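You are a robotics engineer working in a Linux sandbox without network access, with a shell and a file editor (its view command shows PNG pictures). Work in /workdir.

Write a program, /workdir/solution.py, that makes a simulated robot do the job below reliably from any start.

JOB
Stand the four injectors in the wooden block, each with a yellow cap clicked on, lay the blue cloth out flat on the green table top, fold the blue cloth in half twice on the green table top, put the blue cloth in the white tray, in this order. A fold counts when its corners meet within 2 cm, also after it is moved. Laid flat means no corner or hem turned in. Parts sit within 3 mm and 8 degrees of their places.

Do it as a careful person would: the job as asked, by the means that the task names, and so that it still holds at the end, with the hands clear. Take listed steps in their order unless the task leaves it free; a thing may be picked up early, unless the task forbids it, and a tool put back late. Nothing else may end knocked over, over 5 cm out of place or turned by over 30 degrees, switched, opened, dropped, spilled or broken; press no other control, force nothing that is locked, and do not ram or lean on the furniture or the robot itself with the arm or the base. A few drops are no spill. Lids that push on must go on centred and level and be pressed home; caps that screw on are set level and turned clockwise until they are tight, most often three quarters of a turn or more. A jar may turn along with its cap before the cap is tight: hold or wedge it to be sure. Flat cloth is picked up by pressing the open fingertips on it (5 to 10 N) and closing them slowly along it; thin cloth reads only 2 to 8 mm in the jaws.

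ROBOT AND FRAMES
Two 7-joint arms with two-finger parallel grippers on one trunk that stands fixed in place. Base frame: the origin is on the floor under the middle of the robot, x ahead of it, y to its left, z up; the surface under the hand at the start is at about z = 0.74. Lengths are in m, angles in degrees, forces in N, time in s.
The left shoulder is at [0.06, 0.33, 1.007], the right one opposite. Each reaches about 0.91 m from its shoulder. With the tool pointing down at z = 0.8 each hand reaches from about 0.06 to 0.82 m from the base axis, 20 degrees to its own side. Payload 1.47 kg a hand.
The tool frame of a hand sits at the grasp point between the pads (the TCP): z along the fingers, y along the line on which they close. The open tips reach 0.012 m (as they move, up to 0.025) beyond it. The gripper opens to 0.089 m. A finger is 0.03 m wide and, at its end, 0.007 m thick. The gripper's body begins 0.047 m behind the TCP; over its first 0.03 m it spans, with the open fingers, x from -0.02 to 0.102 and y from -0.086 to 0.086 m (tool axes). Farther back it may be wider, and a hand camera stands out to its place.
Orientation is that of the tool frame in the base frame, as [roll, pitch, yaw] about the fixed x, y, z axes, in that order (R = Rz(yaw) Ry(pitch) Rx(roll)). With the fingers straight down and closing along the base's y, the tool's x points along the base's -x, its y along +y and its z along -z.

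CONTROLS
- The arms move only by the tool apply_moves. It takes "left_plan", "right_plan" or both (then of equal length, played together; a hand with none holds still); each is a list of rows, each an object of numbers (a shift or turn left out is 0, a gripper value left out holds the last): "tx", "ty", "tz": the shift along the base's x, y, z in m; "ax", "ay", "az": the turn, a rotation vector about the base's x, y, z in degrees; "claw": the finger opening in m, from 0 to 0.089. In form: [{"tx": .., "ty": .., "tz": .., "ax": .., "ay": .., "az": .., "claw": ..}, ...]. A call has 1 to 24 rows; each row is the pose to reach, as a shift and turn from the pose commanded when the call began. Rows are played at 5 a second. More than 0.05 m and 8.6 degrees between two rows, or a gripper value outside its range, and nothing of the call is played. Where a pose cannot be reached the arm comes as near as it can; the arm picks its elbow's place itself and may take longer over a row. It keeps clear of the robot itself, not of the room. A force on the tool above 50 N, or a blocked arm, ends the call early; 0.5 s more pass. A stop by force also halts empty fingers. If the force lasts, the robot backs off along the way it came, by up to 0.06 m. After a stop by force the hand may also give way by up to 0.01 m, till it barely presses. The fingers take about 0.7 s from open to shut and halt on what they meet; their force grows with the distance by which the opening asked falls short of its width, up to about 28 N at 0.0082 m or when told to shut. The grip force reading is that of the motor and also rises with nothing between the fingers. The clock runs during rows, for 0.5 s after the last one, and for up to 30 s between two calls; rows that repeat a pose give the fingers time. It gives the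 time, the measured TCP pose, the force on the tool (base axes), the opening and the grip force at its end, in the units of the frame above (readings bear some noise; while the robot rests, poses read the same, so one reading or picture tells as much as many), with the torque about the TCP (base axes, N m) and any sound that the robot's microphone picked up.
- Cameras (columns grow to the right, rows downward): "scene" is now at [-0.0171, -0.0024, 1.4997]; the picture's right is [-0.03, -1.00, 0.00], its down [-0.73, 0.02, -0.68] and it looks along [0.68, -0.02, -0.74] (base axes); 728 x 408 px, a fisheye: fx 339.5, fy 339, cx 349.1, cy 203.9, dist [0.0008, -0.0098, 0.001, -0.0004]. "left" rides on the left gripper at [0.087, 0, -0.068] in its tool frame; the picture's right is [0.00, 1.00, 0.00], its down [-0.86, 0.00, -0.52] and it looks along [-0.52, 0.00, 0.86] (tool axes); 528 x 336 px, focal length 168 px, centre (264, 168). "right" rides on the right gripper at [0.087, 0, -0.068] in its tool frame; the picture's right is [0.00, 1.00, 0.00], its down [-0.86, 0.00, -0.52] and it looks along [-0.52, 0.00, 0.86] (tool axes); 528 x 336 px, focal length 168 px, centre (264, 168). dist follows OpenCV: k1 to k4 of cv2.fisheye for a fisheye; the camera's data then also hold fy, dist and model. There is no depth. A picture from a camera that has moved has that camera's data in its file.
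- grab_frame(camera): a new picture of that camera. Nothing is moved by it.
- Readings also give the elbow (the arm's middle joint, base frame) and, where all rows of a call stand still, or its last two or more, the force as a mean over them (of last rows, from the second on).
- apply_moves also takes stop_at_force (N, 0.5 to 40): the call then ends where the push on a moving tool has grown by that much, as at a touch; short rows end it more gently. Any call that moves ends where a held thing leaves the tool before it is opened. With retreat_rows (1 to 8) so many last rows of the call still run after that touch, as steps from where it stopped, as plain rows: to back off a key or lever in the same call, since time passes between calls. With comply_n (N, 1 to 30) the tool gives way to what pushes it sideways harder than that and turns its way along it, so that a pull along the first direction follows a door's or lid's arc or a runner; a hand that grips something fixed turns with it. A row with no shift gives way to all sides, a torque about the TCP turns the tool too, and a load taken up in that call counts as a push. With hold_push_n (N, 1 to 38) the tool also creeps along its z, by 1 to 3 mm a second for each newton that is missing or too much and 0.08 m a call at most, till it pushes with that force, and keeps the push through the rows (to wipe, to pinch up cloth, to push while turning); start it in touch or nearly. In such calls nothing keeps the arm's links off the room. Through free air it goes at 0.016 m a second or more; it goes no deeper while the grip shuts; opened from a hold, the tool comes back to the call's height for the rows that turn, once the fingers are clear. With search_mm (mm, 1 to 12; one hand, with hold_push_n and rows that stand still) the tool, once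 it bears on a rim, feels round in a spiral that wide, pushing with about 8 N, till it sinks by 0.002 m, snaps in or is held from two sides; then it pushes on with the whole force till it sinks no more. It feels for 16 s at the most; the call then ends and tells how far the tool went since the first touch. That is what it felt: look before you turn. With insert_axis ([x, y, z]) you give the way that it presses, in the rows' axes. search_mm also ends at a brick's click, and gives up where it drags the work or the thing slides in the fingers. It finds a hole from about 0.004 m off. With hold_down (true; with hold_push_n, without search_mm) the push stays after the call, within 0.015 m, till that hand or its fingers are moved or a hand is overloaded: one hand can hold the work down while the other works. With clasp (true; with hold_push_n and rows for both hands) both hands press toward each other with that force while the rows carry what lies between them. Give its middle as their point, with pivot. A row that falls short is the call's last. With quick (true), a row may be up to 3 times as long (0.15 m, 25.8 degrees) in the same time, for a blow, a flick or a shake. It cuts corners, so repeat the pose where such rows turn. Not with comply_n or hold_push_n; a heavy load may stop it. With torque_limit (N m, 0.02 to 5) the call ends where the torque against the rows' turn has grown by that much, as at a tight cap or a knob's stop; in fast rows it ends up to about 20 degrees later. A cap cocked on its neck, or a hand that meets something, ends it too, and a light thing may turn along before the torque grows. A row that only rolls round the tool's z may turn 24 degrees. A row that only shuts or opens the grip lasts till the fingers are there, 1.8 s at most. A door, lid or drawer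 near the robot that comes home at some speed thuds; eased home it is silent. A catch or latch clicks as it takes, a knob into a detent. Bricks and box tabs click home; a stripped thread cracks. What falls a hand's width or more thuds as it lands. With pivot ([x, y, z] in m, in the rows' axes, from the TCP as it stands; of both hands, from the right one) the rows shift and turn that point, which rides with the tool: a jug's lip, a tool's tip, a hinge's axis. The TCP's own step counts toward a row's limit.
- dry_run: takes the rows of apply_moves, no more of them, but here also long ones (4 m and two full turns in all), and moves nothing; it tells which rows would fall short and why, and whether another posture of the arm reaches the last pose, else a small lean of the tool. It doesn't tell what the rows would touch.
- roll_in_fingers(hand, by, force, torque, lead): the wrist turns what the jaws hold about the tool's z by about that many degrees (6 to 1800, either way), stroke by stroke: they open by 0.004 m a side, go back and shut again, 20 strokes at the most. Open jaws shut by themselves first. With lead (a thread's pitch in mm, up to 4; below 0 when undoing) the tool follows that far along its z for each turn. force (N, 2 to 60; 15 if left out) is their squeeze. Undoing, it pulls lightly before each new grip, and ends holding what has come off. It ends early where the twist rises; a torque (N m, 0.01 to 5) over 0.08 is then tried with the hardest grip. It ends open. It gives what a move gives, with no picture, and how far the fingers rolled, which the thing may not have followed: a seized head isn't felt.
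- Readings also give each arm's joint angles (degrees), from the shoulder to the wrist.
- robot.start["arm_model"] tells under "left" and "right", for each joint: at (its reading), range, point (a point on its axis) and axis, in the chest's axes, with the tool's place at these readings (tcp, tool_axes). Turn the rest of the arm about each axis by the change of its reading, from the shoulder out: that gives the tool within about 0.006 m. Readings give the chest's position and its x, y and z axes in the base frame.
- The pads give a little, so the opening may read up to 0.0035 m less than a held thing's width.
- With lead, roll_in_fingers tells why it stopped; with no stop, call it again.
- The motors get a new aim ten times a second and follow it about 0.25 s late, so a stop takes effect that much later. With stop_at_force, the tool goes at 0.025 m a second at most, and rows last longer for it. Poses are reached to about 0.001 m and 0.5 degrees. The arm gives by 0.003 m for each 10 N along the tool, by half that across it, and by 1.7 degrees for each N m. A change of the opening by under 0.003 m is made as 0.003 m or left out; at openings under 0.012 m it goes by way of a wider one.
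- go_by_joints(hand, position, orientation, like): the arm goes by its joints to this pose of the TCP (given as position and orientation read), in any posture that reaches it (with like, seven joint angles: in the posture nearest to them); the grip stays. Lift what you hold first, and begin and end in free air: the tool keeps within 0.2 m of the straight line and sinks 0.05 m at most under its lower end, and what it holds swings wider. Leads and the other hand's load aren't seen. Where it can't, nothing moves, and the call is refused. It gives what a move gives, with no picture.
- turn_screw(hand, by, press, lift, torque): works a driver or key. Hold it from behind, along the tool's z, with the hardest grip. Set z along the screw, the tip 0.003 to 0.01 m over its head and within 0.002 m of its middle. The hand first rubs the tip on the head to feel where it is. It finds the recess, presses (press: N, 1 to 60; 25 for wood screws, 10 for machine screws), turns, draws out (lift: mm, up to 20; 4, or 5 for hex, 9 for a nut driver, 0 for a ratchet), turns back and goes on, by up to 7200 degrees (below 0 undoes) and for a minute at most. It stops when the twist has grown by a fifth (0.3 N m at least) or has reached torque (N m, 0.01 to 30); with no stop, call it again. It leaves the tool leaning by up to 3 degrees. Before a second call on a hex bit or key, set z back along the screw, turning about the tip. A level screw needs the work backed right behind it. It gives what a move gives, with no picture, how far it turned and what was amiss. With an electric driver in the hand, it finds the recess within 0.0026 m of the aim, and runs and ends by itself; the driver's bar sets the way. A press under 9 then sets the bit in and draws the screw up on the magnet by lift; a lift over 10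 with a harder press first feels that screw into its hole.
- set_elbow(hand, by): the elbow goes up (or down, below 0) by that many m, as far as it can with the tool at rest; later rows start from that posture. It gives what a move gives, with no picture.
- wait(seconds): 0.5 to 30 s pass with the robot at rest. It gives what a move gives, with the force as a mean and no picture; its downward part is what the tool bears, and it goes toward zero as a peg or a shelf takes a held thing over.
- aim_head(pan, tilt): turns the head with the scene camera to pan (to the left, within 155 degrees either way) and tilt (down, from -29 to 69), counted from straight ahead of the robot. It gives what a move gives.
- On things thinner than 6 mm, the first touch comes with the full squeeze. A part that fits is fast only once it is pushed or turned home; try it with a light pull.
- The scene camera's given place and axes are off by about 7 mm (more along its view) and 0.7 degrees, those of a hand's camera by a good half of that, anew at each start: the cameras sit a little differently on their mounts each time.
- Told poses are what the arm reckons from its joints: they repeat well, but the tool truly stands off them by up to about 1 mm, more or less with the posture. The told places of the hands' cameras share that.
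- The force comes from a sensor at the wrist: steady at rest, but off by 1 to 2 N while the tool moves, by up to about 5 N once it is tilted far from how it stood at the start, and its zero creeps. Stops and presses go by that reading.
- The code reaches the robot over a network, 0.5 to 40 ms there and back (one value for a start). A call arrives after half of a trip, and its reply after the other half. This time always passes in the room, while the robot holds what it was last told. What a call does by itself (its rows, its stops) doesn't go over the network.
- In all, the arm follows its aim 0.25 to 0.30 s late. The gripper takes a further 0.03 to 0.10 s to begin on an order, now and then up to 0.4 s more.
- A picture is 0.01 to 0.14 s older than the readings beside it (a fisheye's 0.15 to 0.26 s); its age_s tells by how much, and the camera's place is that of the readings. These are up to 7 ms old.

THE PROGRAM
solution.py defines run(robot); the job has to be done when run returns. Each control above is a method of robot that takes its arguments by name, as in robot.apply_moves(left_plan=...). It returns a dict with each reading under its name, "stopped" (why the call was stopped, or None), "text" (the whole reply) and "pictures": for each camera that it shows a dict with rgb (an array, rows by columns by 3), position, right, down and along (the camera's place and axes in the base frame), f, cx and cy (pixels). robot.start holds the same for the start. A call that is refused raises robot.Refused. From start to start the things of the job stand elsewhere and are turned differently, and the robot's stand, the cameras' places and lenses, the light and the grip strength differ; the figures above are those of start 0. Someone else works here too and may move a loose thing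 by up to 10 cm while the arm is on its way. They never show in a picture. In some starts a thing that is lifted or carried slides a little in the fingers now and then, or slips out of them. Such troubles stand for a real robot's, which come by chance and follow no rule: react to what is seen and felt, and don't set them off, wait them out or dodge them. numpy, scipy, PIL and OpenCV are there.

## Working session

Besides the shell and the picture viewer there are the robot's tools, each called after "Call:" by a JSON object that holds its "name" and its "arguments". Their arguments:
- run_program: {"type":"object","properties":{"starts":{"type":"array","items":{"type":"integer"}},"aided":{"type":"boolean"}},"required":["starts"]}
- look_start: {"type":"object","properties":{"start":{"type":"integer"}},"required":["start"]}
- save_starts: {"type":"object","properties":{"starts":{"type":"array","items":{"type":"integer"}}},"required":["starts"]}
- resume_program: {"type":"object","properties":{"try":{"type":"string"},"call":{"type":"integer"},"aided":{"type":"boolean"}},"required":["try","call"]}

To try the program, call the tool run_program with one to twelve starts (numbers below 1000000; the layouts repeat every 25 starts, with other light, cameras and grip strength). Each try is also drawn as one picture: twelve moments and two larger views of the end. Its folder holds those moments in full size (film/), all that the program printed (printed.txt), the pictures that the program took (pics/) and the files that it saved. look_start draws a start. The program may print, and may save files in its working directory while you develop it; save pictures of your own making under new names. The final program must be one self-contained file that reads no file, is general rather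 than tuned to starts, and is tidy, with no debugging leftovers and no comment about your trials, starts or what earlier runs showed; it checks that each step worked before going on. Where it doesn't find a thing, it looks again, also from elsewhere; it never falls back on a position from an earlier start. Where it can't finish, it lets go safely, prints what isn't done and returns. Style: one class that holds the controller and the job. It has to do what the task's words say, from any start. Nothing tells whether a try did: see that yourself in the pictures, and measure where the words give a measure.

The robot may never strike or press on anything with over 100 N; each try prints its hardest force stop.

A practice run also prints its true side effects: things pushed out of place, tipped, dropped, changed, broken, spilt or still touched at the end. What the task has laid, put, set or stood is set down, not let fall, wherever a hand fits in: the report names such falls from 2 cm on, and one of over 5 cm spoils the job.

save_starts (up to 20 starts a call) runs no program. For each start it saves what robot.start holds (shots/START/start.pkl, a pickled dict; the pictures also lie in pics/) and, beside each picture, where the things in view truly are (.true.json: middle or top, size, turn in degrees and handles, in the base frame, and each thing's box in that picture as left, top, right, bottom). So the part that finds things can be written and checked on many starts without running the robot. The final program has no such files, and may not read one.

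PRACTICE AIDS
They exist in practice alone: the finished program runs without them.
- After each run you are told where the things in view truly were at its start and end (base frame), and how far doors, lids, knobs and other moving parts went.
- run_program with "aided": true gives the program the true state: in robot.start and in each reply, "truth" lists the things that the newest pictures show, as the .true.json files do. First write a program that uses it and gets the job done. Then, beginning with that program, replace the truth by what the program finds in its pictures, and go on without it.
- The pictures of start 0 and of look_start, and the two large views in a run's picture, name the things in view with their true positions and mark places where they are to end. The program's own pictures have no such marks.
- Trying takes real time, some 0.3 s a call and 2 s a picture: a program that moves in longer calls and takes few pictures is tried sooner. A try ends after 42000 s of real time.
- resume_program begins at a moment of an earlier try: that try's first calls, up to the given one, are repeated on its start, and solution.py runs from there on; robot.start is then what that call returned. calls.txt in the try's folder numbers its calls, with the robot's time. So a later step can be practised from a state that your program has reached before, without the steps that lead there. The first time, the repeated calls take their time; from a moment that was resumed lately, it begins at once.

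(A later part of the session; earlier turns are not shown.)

```bash
cd /workdir && cat dev/06_cloth.py dev/14_cloth.py
```

```text
# ---------------------------------------------------------------------- the cloth's outline

def find_cloth(views, scene):
    """The patch of the table that all views show blue: its points, outline and share of the whole cloth."""
    step = 0.002
    grid = level_grid(at(scene.boxes["board"].top + [0.15, -0.38, 0], scene.table + 0.003), (0.4, 0.56), step)
    shown, count = np.ones(grid.shape[:2]), np.zeros(grid.shape[:2])
    for view in views:
        pixels = project(view, grid)
        seen = sample(view.free, pixels) > 0.99
        shown, count = np.where(seen, np.minimum(shown, sample(view.maps["cloth"], pixels)), shown), count + seen
    mask = (shown > 0.5) & (count > 0) & (inside_by(scene.edges, grid) > -0.015) & (box_distance(scene.boxes["basket"], grid) > 0.03)
    labels, _ = ndimage.label(ndimage.binary_opening(mask))
    sizes = np.bincount(labels.ravel())[1:]
    if not len(sizes) or sizes.max() * step ** 2 < 0.04 * CLOTH ** 2:
        return None
    mask = ndimage.binary_fill_holes(labels == 1 + np.argmax(sizes))
    columns, rows = max(cv2.findContours(mask.astype(np.uint8), cv2.RETR_EXTERNAL, cv2.CHAIN_APPROX_NONE)[0], key=len)[:, 0].T
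    cloth = Record(points=grid[mask], outline=grid[rows, columns], share=mask.sum() * (step / CLOTH) ** 2,
                   whole=count[ndimage.binary_dilation(mask, iterations=2)].min() > 0)
    cloth.middle = cloth.points.mean(axis=0)
    colours = max((from_above(view, grid) for view in views[::-1]), key=lambda sight: sight[1][mask].sum())[0]
    cloth.shades = ndimage.median_filter(colours[..., 2], 3)[mask]
    box = cv2.boxPoints(cv2.minAreaRect(cloth.outline[:, :2].astype(np.float32)))
    cloth.frame = np.array(sorted((at(corner, grid[0, 0, 2]) for corner in box), key=lambda corner: bearing(corner - cloth.middle)))
    sides = [unit(b - a) for a, b in zip(cloth.frame, np.roll(cloth.frame, -1, axis=0))]
    cloth.corners = np.array([cloth.outline[np.argmax(cloth.outline @ (before - after))] for before, after in zip(np.roll(sides, 1, axis=0), sides)])
    return cloth


def inward_from(cloth, tip, reach=0.06):
    """The direction from a tip of the outline into the cloth."""
    return unit(cloth.points[np.linalg.norm(cloth.points - tip, axis=1) < reach].mean(axis=0) - tip)


def edge_of(cloth, way):
    """The two far (1) or near (-1) corners, the left one first."""
    corners = cloth.corners[np.argsort(-way * cloth.corners[:, 0])[:2]]
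    return corners[np.argsort(-corners[:, 1])]


def crease_of(cloth):
    """The middle of the folded cloth's far left side, and the direction in which that side faces."""
    outward, middle = heading(wrap(bearing(cloth.frame[1] - cloth.frame[0]) - 65, 90) + 65), cloth.frame.mean(axis=0)
    return middle + outward * extent(cloth, middle, outward), outward


def loose_corner(cloth):
    """The corner of the folded cloth where its own four corners meet."""
    return max(cloth.corners, key=lambda corner: corner @ heading(bearing(crease_of(cloth)[1]) + 135))


def extent(cloth, start, way):
    """How far the cloth reaches from a place in a direction."""
    offsets = cloth.outline - start
    return (offsets @ way)[np.abs(offsets @ np.cross(UP, way)) < 0.02].max(initial=0)


def sharp_tips(cloth):
    """The tips of the outline, clockwise, each with the angle that the cloth fills around it."""
    outline = cloth.outline[::2]
    distances = np.linalg.norm(outline[:, None, :2] - cloth.points[::3, :2], axis=2)
    area = 3 * cloth.share * CLOTH ** 2 / len(cloth.points)
    angles = np.mean([(distances < reach).sum(axis=1) * area / (np.pi * reach ** 2) * 360 for reach in (0.025, 0.05)], axis=0)
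    near = np.linalg.norm(outline[:, None] - outline, axis=2) < 0.03
    tips = [(outline[index], angles[index]) for index in range(len(outline))
            if angles[index] < 145 and index == np.argmin(np.where(near[index], angles, 360))]
    return sorted(tips, key=lambda tip: -bearing(tip[0] - cloth.middle))


def whole_edges(cloth):
    """Pairs of tips that may be the ends of one side, each with a cost; the left end first, as seen from the cloth."""
    edges = []
    for (left, left_angle), (right, right_angle) in permutations(sharp_tips(cloth), 2):
        outward = np.cross(UP, unit(right - left))
        beyond = ((cloth.points - left) @ outward > 0.01).mean()
        cost = abs(apart(left, right) - CLOTH) / 0.02 + (abs(left_angle - 100) + abs(right_angle - 100)) / 20 + beyond / 0.04
        edges.append(Record(ends=(left, right), turn=bearing(outward), cost=cost))
    return edges


def best_edge(cloth, combed):
    """The likeliest whole side, or None; one that faces the robot counts less, and so does the one last combed from."""
    edges = whole_edges(cloth)
    for edge in edges:
        edge.cost += 1.0 * (abs(edge.turn) > 105) + 2.5 * (abs(wrap(edge.turn - combed)) < 45)
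    return min(edges, key=lambda edge: edge.cost, default=None)


def unflatness(cloth):
    """How far the outline falls short of the whole square: at its corners, in its size, or on average along two sides."""
    sizes = np.linalg.norm(cloth.frame[:2] - cloth.frame[1:3], axis=1)
    missing = sizes.prod() - cloth.share * CLOTH ** 2
    return max(np.linalg.norm(cloth.corners - cloth.frame, axis=1).max(), CLOTH + 0.003 - sizes.min(), missing / (2 * CLOTH))


def misfold(cloth, size):
    """How far the sides of the outline differ from those of a cloth folded to this depth and width."""
    sides = [np.linalg.norm(corners - np.roll(corners, -1, axis=0), axis=1).reshape(2, 2) for corners in (cloth.corners, cloth.frame)]
    return np.abs(np.vstack(sides) - size - 0.003).max()


def is_folded(cloth, within):
    return misfold(cloth, (CLOTH / 2, CLOTH / 2)) < within


def is_flush(cloth, slack=0.0):
    """Whether no layer of the folded cloth sticks out, and the place where its corners meet is a full corner."""
    outward = crease_of(cloth)[1]
    ahead, aside = cloth.outline @ outward, cloth.outline @ np.cross(UP, outward)
    rear = aside[ahead < ahead.min() + 0.07]
    notch = np.hypot(ahead - ahead.min(), aside - rear.max()).min()
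    return max(notch - 0.008, np.ptp(ahead) - CLOTH / 2 - 0.0125, np.ptp(rear) - CLOTH / 2 - 0.015) < slack


def roughness(cloth):
    """How much the folded cloth's shade varies away from its creases, as it does over wrinkles."""
    outward = crease_of(cloth)[1]
    ahead, aside = (cloth.points @ way - (cloth.outline @ way).min() for way in (outward, np.cross(UP, outward)))
    dark, middle, bright = np.percentile(cloth.shades[(np.abs(ahead - 0.053) < 0.031) & (np.abs(aside - 0.082) < 0.056)], [2, 50, 98])
    return (bright - dark) / middle


def widest_notch(mask):
    """The widest notch near the first corner of a mask, from tip to tip, in cells."""
    outline = max(cv2.findContours(mask.astype(np.uint8), cv2.RETR_EXTERNAL, cv2.CHAIN_APPROX_NONE)[0], key=len)[:, 0]
    tips, widths = np.sort(cv2.convexHull(outline, returnPoints=False)[:, 0]), [0.0]
    for first, last in zip(tips, np.r_[tips[1:], tips[0] + len(outline)]):
        rim = outline.take(range(first, last + 1), axis=0, mode="wrap")
        width = np.linalg.norm(rim[-1] - rim[0])
        depths = np.abs((rim - rim[0]) @ ((rim[-1] - rim[0])[::-1] * [1, -1])) / max(width, 1)
        if depths.max() > max(1.5, 0.11 * width) and np.linalg.norm(rim[np.argmax(depths)] - outline.min(axis=0)) < 45:
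            widths.append(width)
    return max(widths)


def hem_depth(shades, mask):
    """How many rows inside the mask the hem of an upper layer shows as a sharp line near the first corner, or 0."""
    top, side = np.argmax(mask[:, :75].any(axis=1)), np.argmax(mask[:75].any(axis=0))
    slopes = ndimage.gaussian_filter1d(shades, 1.2, axis=0, order=1) * ndimage.binary_erosion(mask, iterations=4, border_value=1)
    slopes -= ndimage.median_filter(slopes, (15, 1))
    depths, skews, columns = np.meshgrid(np.arange(9, 55), np.linspace(-0.5, 0.3, 21), np.arange(5, 41), indexing="ij")
    contrast = np.abs(ndimage.map_coordinates(slopes, [top + depths + skews * columns, side + columns], order=1).mean(axis=2))
    if DEBUG: print('   hem %d c%.0f r%.0f' % (depths[..., 0].flat[np.argmax(contrast)], contrast.max() * 1000, contrast.max() / np.median(contrast)))
    return depths[..., 0].flat[np.argmax(contrast)] * (contrast.max() > max(0.0105, 7.5 * np.median(contrast)))


def corner_gaps(view, cloth):
    """How far a close view shows the folded cloth's corners apart: across a notch, toward the last crease, and along it."""
    outward, steps = crease_of(cloth)[1], np.arange(-30, 85) * 0.001
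    grid = loose_corner(cloth) + UP * 0.003 + steps[:, None, None] * outward + steps[:, None] * np.cross(outward, UP)
    colours, seen = from_above(view, grid)
    mask = ndimage.binary_opening(seen & (sample(view.maps["cloth"], project(view, grid)) > 0.5), iterations=2)
    shades = np.log(colours[..., 2] + 1)
    return np.array([widest_notch(mask), hem_depth(shades, mask), hem_depth(shades.T, mask.T)]) * 0.001 if mask.any() else (np.inf, 0, 0)


    # ------------------------------------------------------------------ handling the cloth

    def choose_spot(self):
        """The roomiest place near the table's front edge for the cloth to lie flat."""
        scene, board = self.scene, self.scene.boxes["board"]
        grid = level_grid(at(board.top + [0.1, -0.4, 0], scene.table + 0.008), (0.3, 0.4), 0.005)
        views = [self.watch("right", at(board.top + [0.08, side, 0], scene.table + 0.36), grid[20:-20:20, 20:-20:20].reshape(-1, 3), attitude(0, -15))
                 for side in (-0.55, -0.4)]
        taken = ndimage.binary_dilation(evidence(views, "gaudy", grid)[0] > 0.45) & (inside_by(scene.edges, grid) > 0.02)
        taken |= np.min([box_distance(box, grid) for box in scene.boxes.values()], axis=0) < 0.003
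        room = ndimage.distance_transform_cdt(~taken, metric="chessboard") * 0.005 - CLOTH / 2
        brink = np.abs(inside_by(scene.edges, grid) - CLOTH / 2 - 0.022)
        score = np.minimum(room, 0.04) - 2 * brink - 0.05 * np.abs(grid[..., 1] - board.top[1] + 0.35)
        self.taken = grid[taken]
        self.spot = at(grid[np.unravel_index(np.argmax(score), score.shape)], scene.table)
        if DEBUG: print('spot', self.spot - board.top, room.flat[np.argmax(score)])

    def see_cloth(self, hand="right", near=None):
        """Look at the cloth from above, and from other places if it is not all in view."""
        near, cloth = self.spot if near is None else near, None
        for shift in ((0, 0), (0, -0.25), (0.15, 0), (0, 0.15)):
            middle = at(near + at(shift, 0) if cloth is None else cloth.middle, self.scene.table)
            targets = middle + lattice((-0.17, 0, 0.17), (-0.22, 0, 0.22), [0])
            back = min(0.7 - middle[0], 0)
            views = [self.watch(hand, middle + [back, side, 0.37], targets, attitude(0, -15)) for side in (0.06, -0.06)]
            cloth = find_cloth(views, self.scene)
            if cloth is not None and cloth.whole and apart(cloth.middle, middle) < 0.2:
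                break
        if cloth is None:
            raise Trouble("the blue cloth is not to be seen on the table")
        if DEBUG: cloth.views = views
        return cloth

    def awkwardness(self, hand, poses, opening):
        """The arm's worst strain at some poses, and much more where the hand lacks room there."""
        points = placed(gripper_points(opening), poses)
        fingers = gripper_points(opening)[:, 2] > -0.02
        points[:, fingers, 2] = np.maximum(points[:, fingers, 2], self.scene.table + 0.009)
        gap = clearance(obstacles(self.scene), points).min()
        return max(0.9, *(strain(self.posture(hand, *pose)) for pose in poses)) + 500 * max(0.01 - gap, 0)

    def pinch_pose(self, hand, spot, yaw, opening, pitches=range(-32, 25, 8)):
        """How awkward it is to have both open fingertips just above the table at a spot, and the best pose for it."""
        options = []
        for pitch in pitches:
            axes = attitude(yaw, pitch)
            place = at(spot, self.scene.table + 0.009 + 0.012 * abs(axes[2, 0])) - axes[:, 2] * tip_reach(opening)
            options.append((self.awkwardness(hand, [(place, axes), (place + UP * 0.07, axes)], opening) + abs(pitch) / 40, (place, axes)))
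        return min(options, key=lambda option: option[0])

    def part_arms(self):
        """Take both hands out to their sides, whichever of them is in the other's way."""
        for hand in ("right", "left", "right"):
            self.park(hand)

    def come_down(self, poses, opening):
        """Bring the hands to poses just above the cloth, from their own sides if they meet closely; tell whether they got there."""
        if not all(within_reach(self.posture(hand, *pose), 25) for hand, pose in poses.items()):
            return False
        spare = max(0.16 - np.ptp([place[1] for place, _ in poses.values()]), 0) / 2 * (len(poses) - 1)
        middle = np.mean([place for place, _ in poses.values()], axis=0)
        above = {hand: self.leaning(hand, place + [0, SIDE[hand] * spare, 0.07] + (place - middle) * 3 * spare, axes) for hand, (place, axes) in poses.items()}
        order = sorted(poses, key=lambda hand: apart(self.position(hand), self.spot))
        for hands in (order, order[::-1]):
            if all(self.travel(hand, above[hand], opening) for hand in hands):
                self.follow({hand: [(place + UP * 0.04, axes)] * bool(spare) + [(place, axes)] for hand, (place, axes) in poses.items()}, step=0.02)
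                if all(np.linalg.norm(self.position(hand) - poses[hand][0]) < 0.012 for hand in poses):
                    return True
                self.follow({hand: [above[hand]] for hand in poses}, step=0.02)
            self.part_arms()
        return False

    def bear_down(self, hands, force):
        self.call("apply_moves", **{hand + "_plan": [{}] * 3 for hand in hands}, hold_push_n=force)

    def slide_fingers(self, hands, force, goal=0.0, still=np.zeros(3)):
        """Press the fingertips down, and close or open them slowly along what they rest on; still points to one that keeps its place."""
        self.bear_down(hands, force)
        for _ in range(4):
            start = min(map(self.width, hands))
            step = np.copysign(0.007, goal - start)
            openings = [width for width in np.arange(start + step, goal - step / 2, step) if width > 0.0125] + [goal] * (2 if goal else 4)
            shifts = [still[:2] * (max(start, 0.008) - max(width, 0.008)) * 0.52 + [0.0002 * (-1) ** index, 0] for index, width in enumerate(openings)]
            rows = [dict(zip(("tx", "ty", "claw"), map(float, (*shift, width)))) for shift, width in zip(shifts, openings)]
            if not self.call("apply_moves", **{hand + "_plan": rows for hand in hands}, hold_push_n=force)["stopped"]:
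                break

    def pinch(self, spots, opening=0.046, force=9, tries=3, widths=(0.0018, 0.0095), **options):
        """Press the open fingertips on the cloth and close them along it; spots gives each hand its place and yaw."""
        hands = list(spots)
        for wider, aside in ((0, 0), (0.007, 0.003), (0.014, -0.003))[:tries]:
            poses = {hand: self.pinch_pose(hand, spot + heading(yaw + 90) * aside, yaw, opening + wider, *pitches)
                     for hand, (spot, yaw, *pitches) in spots.items() if hand in hands}
            if max(cost for cost, _ in poses.values()) > 4 or not self.come_down({hand: poses[hand][1] for hand in hands}, opening + wider):
                return False
            self.slide_fingers(hands, force, **options)
            self.follow({hand: [self.position(hand) + UP * 0.012] for hand in hands}, step=0.01)
            if DEBUG: print('  #%d pinch' % self.n, {hand: ((self.tips(hand) - self.spot).round(3), round(spots[hand][1]), self.width(hand)) for hand in hands})
            hands = [hand for hand in hands if not widths[0] < self.width(hand) < widths[1]]
            if not hands:
                return True
            self.let_go(*hands)
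        return False

    def tips(self, hand):
        """Where the shut fingertips are."""
        return self.position(hand) + TIP * self.axes(hand)[:, 2]

    def has_cloth(self, *hands):
        return all(0.0008 < self.width(hand) < 0.02 for hand in hands)

    def pinch_tip(self, hand, tip, inward, goal, depth=0.031):
        """The spot for a ridge along the middle of a tip, with the yaw from which its heading turns best to the goal."""
        spot, turn = tip + inward * depth, wrap(goal - bearing(inward))
        azimuth = self.azimuth(hand, spot)
        turn += azimuth - self.azimuth(hand, self.spot)
        self.facing[hand] = min((0, 180), key=lambda flip: max(abs(wrap(bearing(inward) + flip - azimuth) + part * turn) for part in (0, 1)))
        return {hand: (spot, bearing(inward) + self.facing[hand])}

    def carry(self, paths, headings, step=0.03, roll=0.0):
        """Lead the fingertips through their points, the held cloth turned to these headings as far as the wrists allow."""
        poses = {}
        for hand, path in paths.items():
            axes, azimuth = self.axes(hand), self.azimuth(hand, self.position(hand))
            yaw = azimuth + wrap(bearing(axes[:, 0] + np.cross(axes[:, 1], -UP)) - azimuth)
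            yaw += wrap(headings[hand] + self.facing[hand] - yaw)
            yaws = [np.clip(yaw, *(self.azimuth(hand, point) + np.array([-155, 155]))) for point in path]
            poses[hand] = [self.leaning(hand, point, attitude(yaw, 0, roll), TIP) for point, yaw in zip(path, yaws)]
        self.follow(poses, step=step)
        return self.has_cloth(*paths)

    def lift(self, hands, by):
        self.follow({hand: [self.leaning(hand, self.tips(hand) + by, self.axes(hand), TIP)] for hand in hands}, step=0.02)

    def let_go(self, *hands, opening=0.03):
        self.grip(hands, opening)
        backs = {hand: self.position(hand) - self.axes(hand)[:, 2] * 0.045 for hand in hands}
        self.follow({hand: [back, back + UP * 0.05] for hand, back in backs.items()}, step=0.02)

    def release(self):
        """Bring the cloth down well within the table, if a hand still has it, and let go."""
        hands = [hand for hand in HANDS if self.has_cloth(hand)]
        for hand in set(HANDS) - set(hands):
            self.park(hand)
        if hands and max(self.tips(hand)[2] for hand in hands) > self.scene.table + 0.03:
            middle = np.mean([self.tips(hand) for hand in hands], axis=0)
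            ways = at(self.spot + [0.03, -0.03, 0], middle[2]) - middle, self.spot + [0.03, -0.03, 0.025] - middle
            self.follow({hand: [self.position(hand) + way for way in ways] for hand in hands}, step=0.03)
        if hands:
            self.let_go(*hands)
        if "left" in hands:
            self.park("left")

    def tighten(self, most):
        """Draw the hands apart until the cloth between them is taut; give half their distance."""
        way = unit(self.position("left") - self.position("right"))
        self.call("wait", seconds=0.5)
        rest = (self.force("right") - self.force("left")) @ way / 2
        while True:
            half = np.linalg.norm(self.tips("left") - self.tips("right")) / 2
            pull = (self.force("right") - self.force("left")) @ way / 2 - rest
            if DEBUG: print('   taut %.4f %.2f' % (half, pull), self.width("left"), self.width("right"))
            if pull > 0.8 or half > most or not self.has_cloth(*HANDS):
                return half
            if not self.follow({hand: [self.position(hand) + way * SIDE[hand] * 0.003] for hand in HANDS}):
                return half

    def clear_until(self, start, end):
        """The farthest point on the way from start to end that leaves room for the fingers."""
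        points = start + np.linspace(0, 1, 41)[:, None] * (end - start)
        room = np.minimum(np.linalg.norm(points[:, None, :2] - self.taken[:, :2], axis=2).min(axis=1) - 0.03, inside_by(self.scene.edges, points) - 0.012)
        blocked = np.flatnonzero(room < min(room[0], 0))
        return points[blocked[0] - 1] if len(blocked) else end

    def stroke_poses(self, hand, start, end, way, lean):
        """The poses with the shut fingertips just above the ends of a stroke, broadside to a direction and leaning that way."""
        options = []
        for shorter, side, tilt in product((0, 0.02, 0.04, 0.06), (90, -90), (lean, lean - 15, lean - 30)):
            axes = spin(np.cross(UP, [max(way[0], 0), way[1], 0]) * np.radians(tilt)) @ attitude(bearing(way) + side)
            poses = [self.leaning(hand, at(spot, self.scene.table + 0.009), axes, TIP) for spot in (start - way * shorter, end)]
            twist = abs(wrap(bearing(way) + side - self.azimuth(hand, start)))
            options.append((self.awkwardness(hand, poses, 0.0) + 40 * shorter + (lean - tilt) / 40 + twist / 400, poses))
        return min(options, key=lambda option: option[0])[1]

    def sweep(self, paths, force=7):
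        """Press the shut fingertips on the cloth at the first poses of their paths, and draw them along the others."""
        if not self.come_down({hand: path[0] for hand, path in paths.items()}, 0.0):
            return
        self.bear_down(paths, force)
        self.follow({hand: [(place + UP * (self.position(hand) - path[0][0]), axes) for place, axes in path[1:]] for hand, path in paths.items()},
                    step=0.015, hold_push_n=force, stop_at_force=18)
        if DEBUG: print('  #%d drag' % self.n, *[(hand[0], ((paths[hand][0][0] - self.spot)[:2] * 1000).round(), ((self.tips(hand) - self.spot) * 1000).round(), self.force(hand).round()) for hand in paths], self.state["stopped"] or '')
        self.lift(paths, UP * 0.07)

    def drag(self, strokes):
        """Draw the cloth along in straight strokes; strokes gives each hand its start and end."""
        middle, paths = np.mean([start for start, _ in strokes.values()], axis=0), {}
        for hand, (start, end) in strokes.items():
            way, lean = (start - middle, 12) if len(strokes) > 1 else (end - start, 0)
            paths[hand] = self.stroke_poses(hand, start, self.clear_until(start, end), unit(at(way, 0)), lean)
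        self.sweep(paths)

    def rim_spot(self, cloth, way):
        """A place on the table just within the cloth's rim, as far out in a direction as there is one."""
        outline = cloth.outline[inside_by(self.scene.edges, cloth.outline) > 0]
        offsets = outline - cloth.middle
        rim = outline[np.argmax(offsets @ way - 0.3 * np.abs(offsets @ np.cross(UP, way)))]
        return rim + inward_from(cloth, rim) * 0.02

    def fetch(self, cloth):
        """Drag the cloth by its rim across its spot, or lift it there from the tray or the board."""
        if min(box_distance(box, cloth.middle) for box in self.scene.boxes.values()) > 0.04:
            way = unit(at(self.spot + [0.04, 0, 0] - cloth.middle, 0))
            self.drag({"right": (self.rim_spot(cloth, heading(bearing(way) + 20)), self.spot + [0.04, 0, 0] + way * 0.09)})
            return
        self.park("right")
        spot = min((cloth.middle, *(cloth.middle + cloth.corners) / 2), key=lambda spot: self.pinch_pose("left", spot, 0, 0.046)[0])
        self.facing["left"] = 0
        if self.pinch({"left": (spot, 0)}, widths=(0.0015, 0.02)):
            self.carry({"left": [spot + [-0.03, -0.03, 0.3], self.spot + [0.15, 0, 0.3], self.spot + [0, -0.1, 0.02]]}, {"left": 0})

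    def pull_out(self, cloth, direction, other=None):
        """Draw two places of the cloth's rim, opposite ones if no other is named, toward where they belong when it lies flat.

        The direction is turned sideways as far as it takes to keep the arms from crossing.
        """
        for angle in np.linspace(direction, 90, 8):
            ways = dict(zip(HANDS, (heading(angle), heading(angle + 180 if other is None else other))))
            starts = {hand: self.rim_spot(cloth, way) for hand, way in ways.items()}
            if starts["left"][1] - starts["right"][1] > 0.045:
                break
        self.drag({hand: (starts[hand], self.spot + way * (CLOTH / 2 - 0.012) / np.abs(way).max()) for hand, way in ways.items()})

    def take_edge(self, cloth, edge):
        """Pinch the two corners at the ends of an edge."""
        spots = {}
        for hand, tip in zip(HANDS, edge):
            spots.update(self.pinch_tip(hand, tip, inward_from(cloth, tip), -SIDE[hand] * 135))
        return self.pinch(spots)

    def carry_edge(self, middles, half, turn=0.0):
        """Lead the middle of the edge that the hands hold through these points, turned so far from lying across."""
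        return self.carry({hand: [middle + heading(turn + 90) * SIDE[hand] * half for middle in middles] for hand in HANDS},
                          {hand: turn - SIDE[hand] * 135 for hand in HANDS})

    def lay_flat(self):
        """Let the cloth hang from two corners in front of the table, and draw it on over the edge, which combs it out."""
        left, right = map(self.tips, HANDS)
        half, turn = min(apart(left, right) / 2 - 0.005, 0.118), wrap(bearing(left - right) - 90)
        middle, brink = at((left + right) / 2, self.spot[2]), self.spot - [inside_by(self.scene.edges, self.spot), 0, 0]
        self.lift(HANDS, UP * 0.04)
        for part in (0.0, 0.33, 0.67, 1.0):
            if not self.carry_edge([middle + (self.spot - middle) * part + UP * (0.15 + 0.18 * part)], half, turn * (1 - part)):
                return False
        half = self.tighten(0.15)
        path = [(-0.035, 0.33), (-0.035, 0.14), (0.04, 0.07), (0.14, 0.03), (0.25, 0.012)]
        return self.carry_edge([brink + [x, 0, z] for x, z in path] + [self.spot + [0.135, 0, 0.005]], half)

    def shake_out(self, cloth):
        """Let the cloth hang from one corner, so that its folds fall open, and draw it on to the table again."""
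        tip = min(cloth.corners, key=lambda corner: corner @ heading(15))
        if self.pinch(self.pinch_tip("right", tip, inward_from(cloth, tip), 90), 0.04, 5, widths=(0.0011, 0.0095)):
            path = [(0, -0.08, 0.2), (0, 0.08, 0.46), (0, 0.08, 0.4), (0.02, -0.05, 0.15), (0.03, -0.2, 0.02)]
            self.carry({"right": [self.spot + point for point in path]}, {"right": 90})

    def turn_cloth(self, cloth, way):
        """Turn the cloth on the table by a quarter, to the left (1) or to the right (-1)."""
        paths = {}
        for hand in HANDS:
            radius = SIDE[hand] * np.clip(extent(cloth, cloth.middle, heading(90 - 45 * way) * SIDE[hand]) - 0.04, 0.07, 0.15)
            paths[hand] = [self.leaning(hand, at(middle + heading(90 + turn) * radius, self.scene.table + 0.009),
                                        attitude(self.azimuth(hand, self.spot) + turn), TIP)
                           for middle, turn in zip(np.linspace(cloth.middle, self.spot, 7), np.linspace(-45, 45, 7) * way)]
        self.sweep(paths)

    def wipe_hem(self, cloth):
        """Slide the cloth's near side out over the table's edge and back, which turns out a hem that lies under it."""
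        starts = cloth.middle + (edge_of(cloth, -1) - cloth.middle) * [0.55, 0.7, 0]
        self.drag({hand: (start, start - [0.1, 0, 0]) for hand, start in zip(HANDS, starts)})
        self.release()
        self.pull_out(self.see_cloth(), 45, -45)

    def spread_cloth(self, folded):
        """Pull the cloth out, comb it over the table's edge, wipe out its hems and square it up, until it lies flat at its spot."""
        squares, pulls, combs, wipes, diagonal, way, combed = 0, 0, 0, 0, 0, 0, np.nan
        targets = self.spot + np.array([heading(angle) for angle in (-135, -45, 45, 135)]) * CLOTH / np.sqrt(2)
        for step in range(100):
            cloth = self.see_cloth()
            misses, edge = np.linalg.norm(cloth.corners - targets, axis=1), best_edge(cloth, combed)
            ready = edge and (pulls >= 4 or cloth.share > 0.7) and edge.cost < 2.2 + 0.1 * pulls ** 2
            if DEBUG: print('  flat %.4f' % unflatness(cloth), (misses * 1000).round(), edge and (round(edge.cost, 1), round(edge.turn)))
            if unflatness(cloth) < min(0.0055 + 0.001 * squares + 0.0005 * combs, 0.0105) and misses.max() < 0.025:
                return cloth
            if apart(cloth.middle, self.spot) > 0.14:
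                self.fetch(cloth)
            elif folded and cloth.share < 0.7 or pulls > 8:
                self.shake_out(cloth)
                folded, pulls, combed = False, 0, np.nan
            elif cloth.share > (0.8 if squares < 2 else 0.92) and misses.max() < 0.08 and squares < 4:
                diagonal = 1 - diagonal if squares else np.argmax(misses[:2] + misses[2:])
                self.pull_out(cloth, 45 + 90 * diagonal)
                squares += 1
            elif combs and not pulls and wipes < 4 and cloth.share > 0.8 and unflatness(cloth) < 0.05:
                way = way or np.sign(np.argmax(np.linalg.norm(cloth.corners - cloth.frame, axis=1)) - 1.5)
                self.turn_cloth(cloth, way)
                self.release()
                self.wipe_hem(self.see_cloth())
                squares, wipes, combed = 1, wipes + 1, combed + 90 * way
            elif ready and abs(edge.turn) > 105:
                self.turn_cloth(cloth, -np.sign(edge.turn))
                pulls, combed = pulls + 1, combed - 90 * np.sign(edge.turn)
            elif ready and self.take_edge(cloth, edge.ends):
                self.lay_flat()
                squares, pulls, combs, wipes, way, combed = 0, 0, combs + 1, 0, 0, 0
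            else:
                self.release()
                self.pull_out(cloth, (25, 160, 70, 115)[step % 4])
                pulls += 1
            self.release()
        raise Trouble("the blue cloth does not come to lie flat")
```

```bash
cd /workdir && cat dev/15_folding.py; cat dev/rp.py; cat /tmp/r1.py /tmp/r2.py; cat b.sh dev/e44.py dev/e13.py dev/e59.py
```

```text
    # ------------------------------------------------------------------ folding the cloth

    def first_fold(self, cloth):
        """Lift the cloth by the middles of two sides and draw it down doubled, with the crease ahead."""
        end = self.spot + [0.015, 0, 0]
        left, right = (edge_of(cloth, 1) + edge_of(cloth, -1)) / 2
        along = unit(right - left)
        self.facing, headings = dict.fromkeys(HANDS, 0), dict.fromkeys(HANDS, -90)
        if self.pinch({"left": (left + along * 0.018, bearing(along)), "right": (right - along * 0.018, bearing(along))}):
            half = apart(*map(self.tips, HANDS)) / 2
            self.lift(HANDS, UP * 0.08)
            brink = -inside_by(self.scene.edges, end)
            path = [(brink - 0.03, 0.19), (brink - 0.03, 0.1), (-0.1, 0.065), (-0.04, 0.025), (0, 0.011)]
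            if self.carry({hand: [end + [x, SIDE[hand] * half, z] for x, z in path] for hand in HANDS}, headings, 0.025, -22):
                self.let_go(*HANDS, opening=0.022)
        self.release()

    def measure_strip(self, spot, across):
        """Look at the doubled cloth from close above a spot; give its middle and its length along the line through that spot."""
        view, line = self.view("left"), np.linspace(0.07, 0.19, 240)[:, None] * across
        starts = at(spot, self.scene.table + 0.003) + np.linspace(-0.02, 0.02, 9)[:, None, None] * np.cross(across, UP)
        left, right = (0.07 + 0.12 * (sample(view.maps["cloth"], project(view, starts + line * side)) > 0.5).mean() for side in (1, -1))
        return spot + across * (left - right) / 2, left + right

    def straddle(self, spot, across, opening, above=0.0):
        """Bring the left fingertips to both sides of a spot, just above the cloth or higher; tell whether they got there."""
        place, axes = self.pinch_pose("left", spot + across * 0.0007, bearing(across) - 90, opening, [0])[1]
        return self.move("left", place + UP * above, axes, claw=opening, step=0.012)

    def gather(self, spot, across, opening, goal, ahead=0.0):
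        """Push up a ridge at a spot or ahead of it, lift it a little if the fingers shut, and go back up above the spot."""
        station = spot + np.cross(across, UP) * ahead
        if self.straddle(station, across, opening, 0.06) and self.straddle(station, across, opening):
            self.slide_fingers(["left"], 9, goal)
            if goal:
                self.straddle(station, across, goal + 0.006, 0.006)
            else:
                self.shift("left", UP * 0.036, step=0.01)
                self.grip("left", 0.03)
                self.straddle(station, across, 0.05, 0.076)
        self.straddle(spot, across, OPEN, 0.064)

    def take_middle(self, cloth, within):
        """Gather the middle of the doubled cloth into a loop taller than the pads, and keep hold if both halves hang evenly.

        A low ridge is made first and pinched sharp at its far end, so that even a limp cloth rises evenly.
        """
        near, far = edge_of(cloth, -1), edge_of(cloth, 1)
        spot, across = 0.57 * near.mean(axis=0) + 0.43 * far.mean(axis=0), unit(near[0] - near[1] + far[0] - far[1])
        place, axes = self.pinch_pose("left", spot, bearing(across) - 90, OPEN, [0])[1]
        if not self.travel("left", (place + UP * 0.06, axes), OPEN):
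            return False
        spot, length = self.measure_strip(spot, across)
        for ridge in (0.04, 0.028), (0.054, 0.0, 0.07), None, None:
            if ridge or length > 0.302:
                self.gather(spot, across, *(ridge or (min(length - 0.242, OPEN), 0.038)))
                spot, length = self.measure_strip(spot, across)
        opening = min(length - 0.205, OPEN)
        if opening < 0.06 or not self.straddle(spot, across, opening):
            return False
        self.slide_fingers(["left"], 9)
        self.shift("left", UP * 0.04, step=0.01)
        middle, rest = self.measure_strip(self.tips("left"), across)
        if DEBUG: print('  #%d loop' % self.n, 0, 'op %.1f w %.1f asym %.1f rest %.0f' % (opening * 1000, self.width("left") * 1000, 2000 * (middle - self.tips("left")) @ across, rest * 1000))
        if 0.003 < self.width("left") < 0.0095 and max(2 * apart(middle, self.tips("left")), abs(rest - 0.203) / 2) < within:
            return True
        self.shift("left", -UP * 0.035, step=0.01)
        self.slide_fingers(["left"], 9, opening)
        self.straddle(spot, across, OPEN, 0.006)
        self.straddle(spot, across, OPEN, 0.08)
        return False

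    def smooth_strip(self, ends):
        """Pull the doubled cloth flat again, so that the ends of its crease come to these places."""
        self.release()
        cloth, across = self.see_cloth(), unit(ends[0] - ends[1])
        self.drag({hand: (corner + inward_from(cloth, corner) * 0.031, end - np.cross(across, UP) * 0.022 - across * SIDE[hand] * 0.013)
                   for hand, corner, end in zip(HANDS, edge_of(cloth, 1), ends)})
        self.release()

    def lay_aslant(self):
        """Draw the cloth that hangs from the left hand down aslant over the table's edge, which combs out its corners."""
        start = self.spot - [inside_by(self.scene.edges, self.spot) + 0.012, 0, 0]
        shape = (0, 0.145, 0), (0, 0.109, 0), (0.068, 0.083, 22), (0.106, 0.058, 36), (0.144, 0.022, 45), (0.174, 0.01, 45), (0.25, 0.009, 45)
        paths = [[self.leaning("left", start + [0, side, z] + heading(45) * ahead, attitude(-45, 0, -roll), TIP, 40) for ahead, z, roll in shape]
                 for side in (-0.14, -0.16, -0.12, -0.18, -0.1, -0.2)]
        self.follow({"left": min(paths, key=lambda path: max(self.awkwardness("left", [path[0], path[-1]], 0.0), 1.5))}, step=0.022)

    def second_fold(self, cloth):
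        """Lift the doubled cloth by its middle and lay it down doubled again; an uneven grip is smoothed out and made anew."""
        ends = edge_of(cloth, 1)
        for smoothed, within in enumerate((0.0057, 0.0057, 0.006, 0.0065, 0.008, 0.012)):
            if DEBUG: print('  mis1 %.4f' % misfold(cloth, (CLOTH / 2, CLOTH)))
            if misfold(cloth, (CLOTH / 2, CLOTH)) > (0.0115 if smoothed else 0.02):
                break
            self.park("right")
            if self.take_middle(cloth, within):
                self.lift(["left"], UP * 0.11)
                if self.has_cloth("left"):
                    self.lay_aslant()
                break
            self.smooth_strip(ends)
            cloth = self.see_cloth()
        self.release()

    def even_corners(self, cloth, short):
        """Handling draws the top layer back: pin the lower layers at their rim with one fingertip, and push it there with the other."""
        outward, options = crease_of(cloth)[1], []
        ahead, opening = np.cross(outward, UP), max(0.035, short + 0.008)
        for inset, margin in product((0.017, 0.027, 0.037), (0.006, 0.012, 0.018)):
            start = loose_corner(cloth) + ahead * inset + outward * 0.05
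            spot = start + outward * (margin + opening / 2 - extent(cloth, start, -outward))
            cost, pose = self.pinch_pose("left", spot, bearing(ahead), opening)
            options.append((cost + 50 * inset + 100 * margin, cost, pose))
        _, cost, (place, axes) = min(options, key=lambda option: option[0])
        rolled = spin(ahead * np.radians(6)) @ axes
        above = place + TIP * (axes - rolled)[:, 2] + UP * 0.012
        if cost < 4 and self.come_down({"left": (above, rolled)}, opening):
            for rise in (0.0, 0.045):
                self.bear_down(["left"], 6)
                self.slide_fingers(["left"], 6, opening - 0.013, -outward)
                self.move("left", at(self.position("left"), above[2]), step=0.01)
                self.move("left", above + UP * rise, claw=opening, step=0.01)

    def corners_meet(self, cloth, slack, handled=False):
        """Look closely at the folded cloth's corners, even them where the top layer may fall short, and tell whether they meet."""
        for attempt in range(4):
            if not is_folded(cloth, 0.04):
                return False
            inward = bearing(crease_of(cloth)[1]) - 45
            middle = loose_corner(cloth) + heading(inward) * 0.04
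            view = self.watch("left", middle + UP * 0.15, middle + lattice((-0.06, 0.06), (-0.06, 0.06), [0]), attitude(inward, -15))
            notch, short, aside = corner_gaps(view, cloth)
            if DEBUG: print('  #%d close' % self.n, 'n%.0f s%.0f a%.0f wr%.2f fl%d' % (notch * 1000, short * 1000, aside * 1000, roughness(cloth), is_flush(cloth, slack)))
            if attempt == 3 or short < 0.012 and (attempt or not handled):
                smooth = roughness(cloth) < (0.2 if handled else 0.33) + 20 * slack
                return smooth and is_flush(cloth, slack) and max(notch, np.hypot(short, aside)) < 0.0135 + slack
            self.even_corners(cloth, short)
            cloth = self.see_cloth("left", cloth.middle)
            if DEBUG: print('  mis2 %.4f' % misfold(cloth, (CLOTH / 2, CLOTH / 2)))

    def fold_twice(self, cloth, slack):
        """Fold the flat cloth and measure it after each fold; tell whether it came out well."""
        self.first_fold(cloth)
        self.second_fold(self.see_cloth())
        cloth = self.see_cloth()
        if DEBUG: print('  mis2 %.4f' % misfold(cloth, (CLOTH / 2, CLOTH / 2)))
        self.park("right")
        return is_folded(cloth, 0.015 + slack) and self.corners_meet(cloth, slack)

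    # ------------------------------------------------------------------ the tray

    def see_tray(self):
        """Look at the tray and at the cloth anew with the left hand's camera."""
        tray = self.scene.boxes["tray"]
        targets = tray.top + lattice((-0.14, 0, 0.14), (-0.14, 0, 0.14), [0])
        views = [self.watch("left", tray.top + [-0.15, side, 0.3], targets, attitude(0, -30)) for side in (0.05, -0.1)]
        self.follow_box(views, "tray", 0.12)
        cloth = find_cloth(views, self.scene)
        return self.scene.boxes["tray"], self.see_cloth("left", cloth and cloth.middle)

    def way_into_tray(self):
        """The points that lead over the tray's right rim, none farther out than need be, and the pitch that reaches the last."""
        tray = self.scene.boxes["tray"]
        points = [at(tray.top, self.scene.table) + tray.turn @ [-0.021, y, z] for y, z in ((-0.19, 0.04), (-0.13, 0.05), (-0.03, 0.05), (0.02, 0.016))]
        shoulder = self.chest + self.models["left"].point[0]
        reach = max(apart(points[-1], shoulder), 0.72)
        points = [point - heading(self.azimuth("left", point)) * max(apart(point, shoulder) - reach, 0) for point in points]
        for pitch in range(0, -40, -3):
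            axes = attitude(tray.yaw, pitch)
            if within_reach(self.posture("left", points[-1] - TIP * axes[:, 2], axes), 45):
                break
        return points, pitch

    def draw_in(self, crease, outward):
        """Pinch up all layers beside the crease, draw the cloth over the tray's rim and spread it out inside."""
        tray, opening, (points, pitch) = self.scene.boxes["tray"], 0.068, self.way_into_tray()
        spot = crease + outward * (0.004 - opening / 2) + np.cross(UP, outward) * 0.011
        if self.pinch({"left": (spot, bearing(outward) - 90, range(pitch, -45, -6))}, opening, tries=1, widths=(0.0035, 0.02), still=-outward):
            axes = spin(UP * np.radians(tray.yaw + 90 - bearing(outward))) @ self.axes("left")
            ahead = [point for point in points[:-1] if (point - spot) @ tray.turn[:, 1] > 0.03] + points[-1:]
            self.follow({"left": [self.position("left") + outward * 0.025 + UP * 0.005,
                                  *(self.leaning("left", point, axes, TIP, 30) for point in ahead)]}, step=0.018)
            if self.has_cloth("left") and apart(self.tips("left"), points[-1]) < 0.02:
                self.slide_fingers(["left"], 6, opening + 0.006, -tray.turn[:, 1])
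            self.let_go("left", opening=max(self.width("left"), 0.03))

    def put_in_tray(self, slack):
        """Bring the folded cloth into the tray, taking it anew where it slips; tell whether it lies there folded."""
        for _ in range(8):
            tray, cloth = self.see_tray()
            crease, outward = crease_of(cloth)
            spare = (tray.half - np.abs((cloth.outline - tray.top) @ tray.turn))[:, :2].min(axis=1)
            over = (tray.half - np.abs((crease - tray.top) @ tray.turn))[:2].min()
            if DEBUG: print('  tray spare %.3f %.3f over %.3f mis %.4f' % (spare.min(), spare.max(), over, misfold(cloth, (CLOTH / 2, CLOTH / 2))), tray.top, tray.yaw)
            if not is_folded(cloth, 0.045):
                return False
            if spare.min() > 0.002:
                return self.corners_meet(cloth, slack + 0.001, handled=True)
            if -0.025 < over < 0.075 and spare.min() < -0.015:
                start, (first, *_, last) = crease - outward * 0.125, self.way_into_tray()[0]
                self.drag({"left": (start, start + unit(at(first - last, 0)) * (0.05 + over))})
            else:
                self.draw_in(crease, outward)
        return False

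    def put_away_cloth(self):
        """Spread, fold and put away the cloth, beginning anew where a fold comes out askew."""
        self.scene.heaps = []
        self.park("left")
        self.choose_spot()
        for attempt, slack in enumerate((0.0015, 0.002, 0.003, 0.004)):
            self.steps_done = 1
            cloth = self.spread_cloth(folded=attempt > 0)
            self.steps_done = 2
            if self.fold_twice(cloth, slack):
                self.steps_done = 3
                if self.put_in_tray(slack):
                    return
            self.park("left")
        raise Trouble("the blue cloth does not stay folded with its corners together")

    # ------------------------------------------------------------------ the job

    def withdraw(self):
        """Set down what a hand still holds, put back what was slid aside, and take both hands clear."""
        for hand in HANDS:
            if 0.0008 < self.width(hand) < 0.027:
                self.move(hand, at(self.position(hand), self.scene.table + 0.03), step=0.005, stop_at_force=4)
                self.let_go(hand, opening=0.036)
        self.slide_back()
        self.part_arms()

    def do(self):
        try:
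            self.set_up()
            self.stand_injectors()
            self.put_away_cloth()
            print("Done: " + "; ".join(STEPS) + ".")
        except Exception as trouble:
            if DEBUG: import traceback; print(traceback.format_exc())
            print(f"Stopped, as {trouble}. Not done: " + "; ".join(STEPS[self.steps_done:]) + ".")
        self.withdraw()


def run(robot):
    Job(robot).do()
import sys,glob,json,os,pickle,re,copy
src=''.join(open(p).read() for p in sorted(glob.glob('/workdir/dev/[0-9][0-9]_*.py')))
DEBUG=1
exec(src)
np.set_printoptions(precision=4,suppress=True,linewidth=200,legacy='1.25')
MODEL=pickle.load(open(sorted(glob.glob('/workdir/shots/*/start.pkl'))[0],'rb'))
def load(f):
    d=json.load(open(f[:-3]+'json')); d={k:np.array(v) if isinstance(v,list) else v for k,v in d.items()}; d['rgb']=cv2.imread(f)[...,::-1]; return d
class Stop(Exception): pass
class Rp(Job):
    def __init__(s,run):
        Job.__init__(s,Record(start=dict(MODEL),Refused=Stop)); s.run=run
        s.files=sorted((f for f in glob.glob('/workdir/runs/%s/pics/*.png'%run) if not os.path.basename(f).startswith('000')),key=lambda f:int(os.path.basename(f).split('_')[0])); s.i=0; s.n=0
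    def setpose(s,hand,p,a):
        s.state[hand+'_position']=list(p); s.state[hand+'_orientation']=list(Rotation.from_matrix(a).as_euler('xyz',degrees=True))
    def call(s,name,**k):
        if name=='grab_frame':
            p=load(s.files[s.i]); assert k['camera'] in s.files[s.i],(k,s.files[s.i]); s.i+=1; s.n=s.i
            a=np.array([p['right'],p['down'],p['along']]).T@CAMERA_AXES.T; old=s.position(k['camera']); s.setpose(k['camera'],p['position']-a@CAMERA_AT,a)
            if np.linalg.norm(old-s.position(k['camera']))>0.01 and s.i>16: print('   (pic %d off %.3f)'%(s.i-1,np.linalg.norm(old-s.position(k['camera']))))
            return dict(pictures={k['camera']:p})
        return dict(stopped=None)
    def travel(s,hand,goal,opening=None,held=None):
        s.setpose(hand,*goal)
        if opening is not None: s.state[hand+'_gripper_width']=opening
        return True
    def creep(s,*a): raise Stop('creep')
    def setup(s):
        f='/tmp/setup_%s.pkl'%s.run
        if not os.path.exists(f):
            s.set_up(); pickle.dump((s.mounts,s.gains,s.scene,s.i),open(f,'wb'))
        s.mounts,s.gains,s.scene,s.i=pickle.load(open(f,'rb')); return s
    def surveys(s):
        b=s.scene.boxes['board']; P=np.array([json.load(open(f[:-3]+'json'))['position'] for f in s.files]); Y=((P-b.top)@b.turn)[:,1]
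        E=np.array([-.41,-.3,-.17,-.04,.07,.05])
        return [i for i in range(16,len(P)-5) if min(np.abs(Y[i:i+6]-E).max(),np.abs(Y[i:i+6]-E[::-1]).max())<0.012]
    def goto(s,i):
        s.i=i-1; s.call('grab_frame',camera='left'); s.survey(); s.show()
    def show(s):
        print('#%d'%s.i,len(s.scene.views),'views blk',s.scene.boxes['block'].top,'bsk',s.scene.boxes['basket'].top,[(t.kind[0],)+t.seat for t in s.scene.things if t.seat[0]!='loose'])
        for t in s.scene.things:
            if t.seat[0]=='loose': print('    ',t.kind,t.place,t.axis,'%.2f'%t.misfit)
    def plan(s,thing,goals,scene=None):
        p=Job.plan(s,thing,goals,scene)
        print('  plan',thing.kind,thing.place,goals[0].seat if goals else None,'room',s.least_room,'future' if scene else '', None if p is None else 'c%.1f along %.3f E%d %s'%(p.cost,p.hold.along,p.hold.endwise,Rotation.from_matrix(p.axes@DOWN).as_euler('ZYX',degrees=True).round()))
        return p
exec(open('/workdir/dev/rp.py').read())
j=Rp(sys.argv[1]).setup(); S=j.surveys(); print(S)
for k in map(int,sys.argv[2:]):
    j.goto(S[k])
    try: print('step',j.next_step())
    except (Stop,IndexError) as e: print('stop',e)
exec(open('/workdir/dev/rp.py').read())
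DEBUG=2
j=Rp(sys.argv[1]).setup(); j.goto(int(sys.argv[2]))
#!/bin/bash
cd /workdir; (cat dev/ecommon.py; echo; cat "$@") > /tmp/x.py; python3 dev/build.py /tmp/x.py; python3 -m py_compile solution.py
def run(robot):
    j=Dbg(robot); j.limit=3500; j.until=T0+8400
    try:
        j.do(); print('DONE',j.n,j.state['clock'],time.time()-T0)
    except Exception:
        print('Error at end')
def run(robot):
    j=Dbg(robot); j.limit=1000
    try:
        j.set_up(); print({k:(b.top.round(3),round(b.yaw,1)) for k,b in j.scene.boxes.items()},j.scene.heaps and j.scene.heaps[0].top)
        j.stand_injectors(); print('DONE',j.n,j.state['clock'])
    except Exception:
        import traceback; print(traceback.format_exc())
def run(robot):
    j=Dbg(robot); j.limit=900; j.until=T0+3900
    try:
        j.set_up()
        j.scene.things=[make_thing('injector',h+UP*0.005,UP,(n,i)) for n in ('block','rack') for i,h in enumerate(holes_of(j.scene.boxes[n]))]
        j.scene.heaps=[]; j.park('left'); j.choose_spot()
        ok=j.fold_twice(j.spread_cloth(False),0.0015); print('> fold',ok)
        if ok: print('> tray',j.put_in_tray(0.0015))
        j.park('left'); j.until=T0+3500
        j.spread_cloth(True); print('> respread',j.n)
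    except Exception:
        import traceback; print('>>',traceback.format_exc())
    print('DONE',j.n)
```

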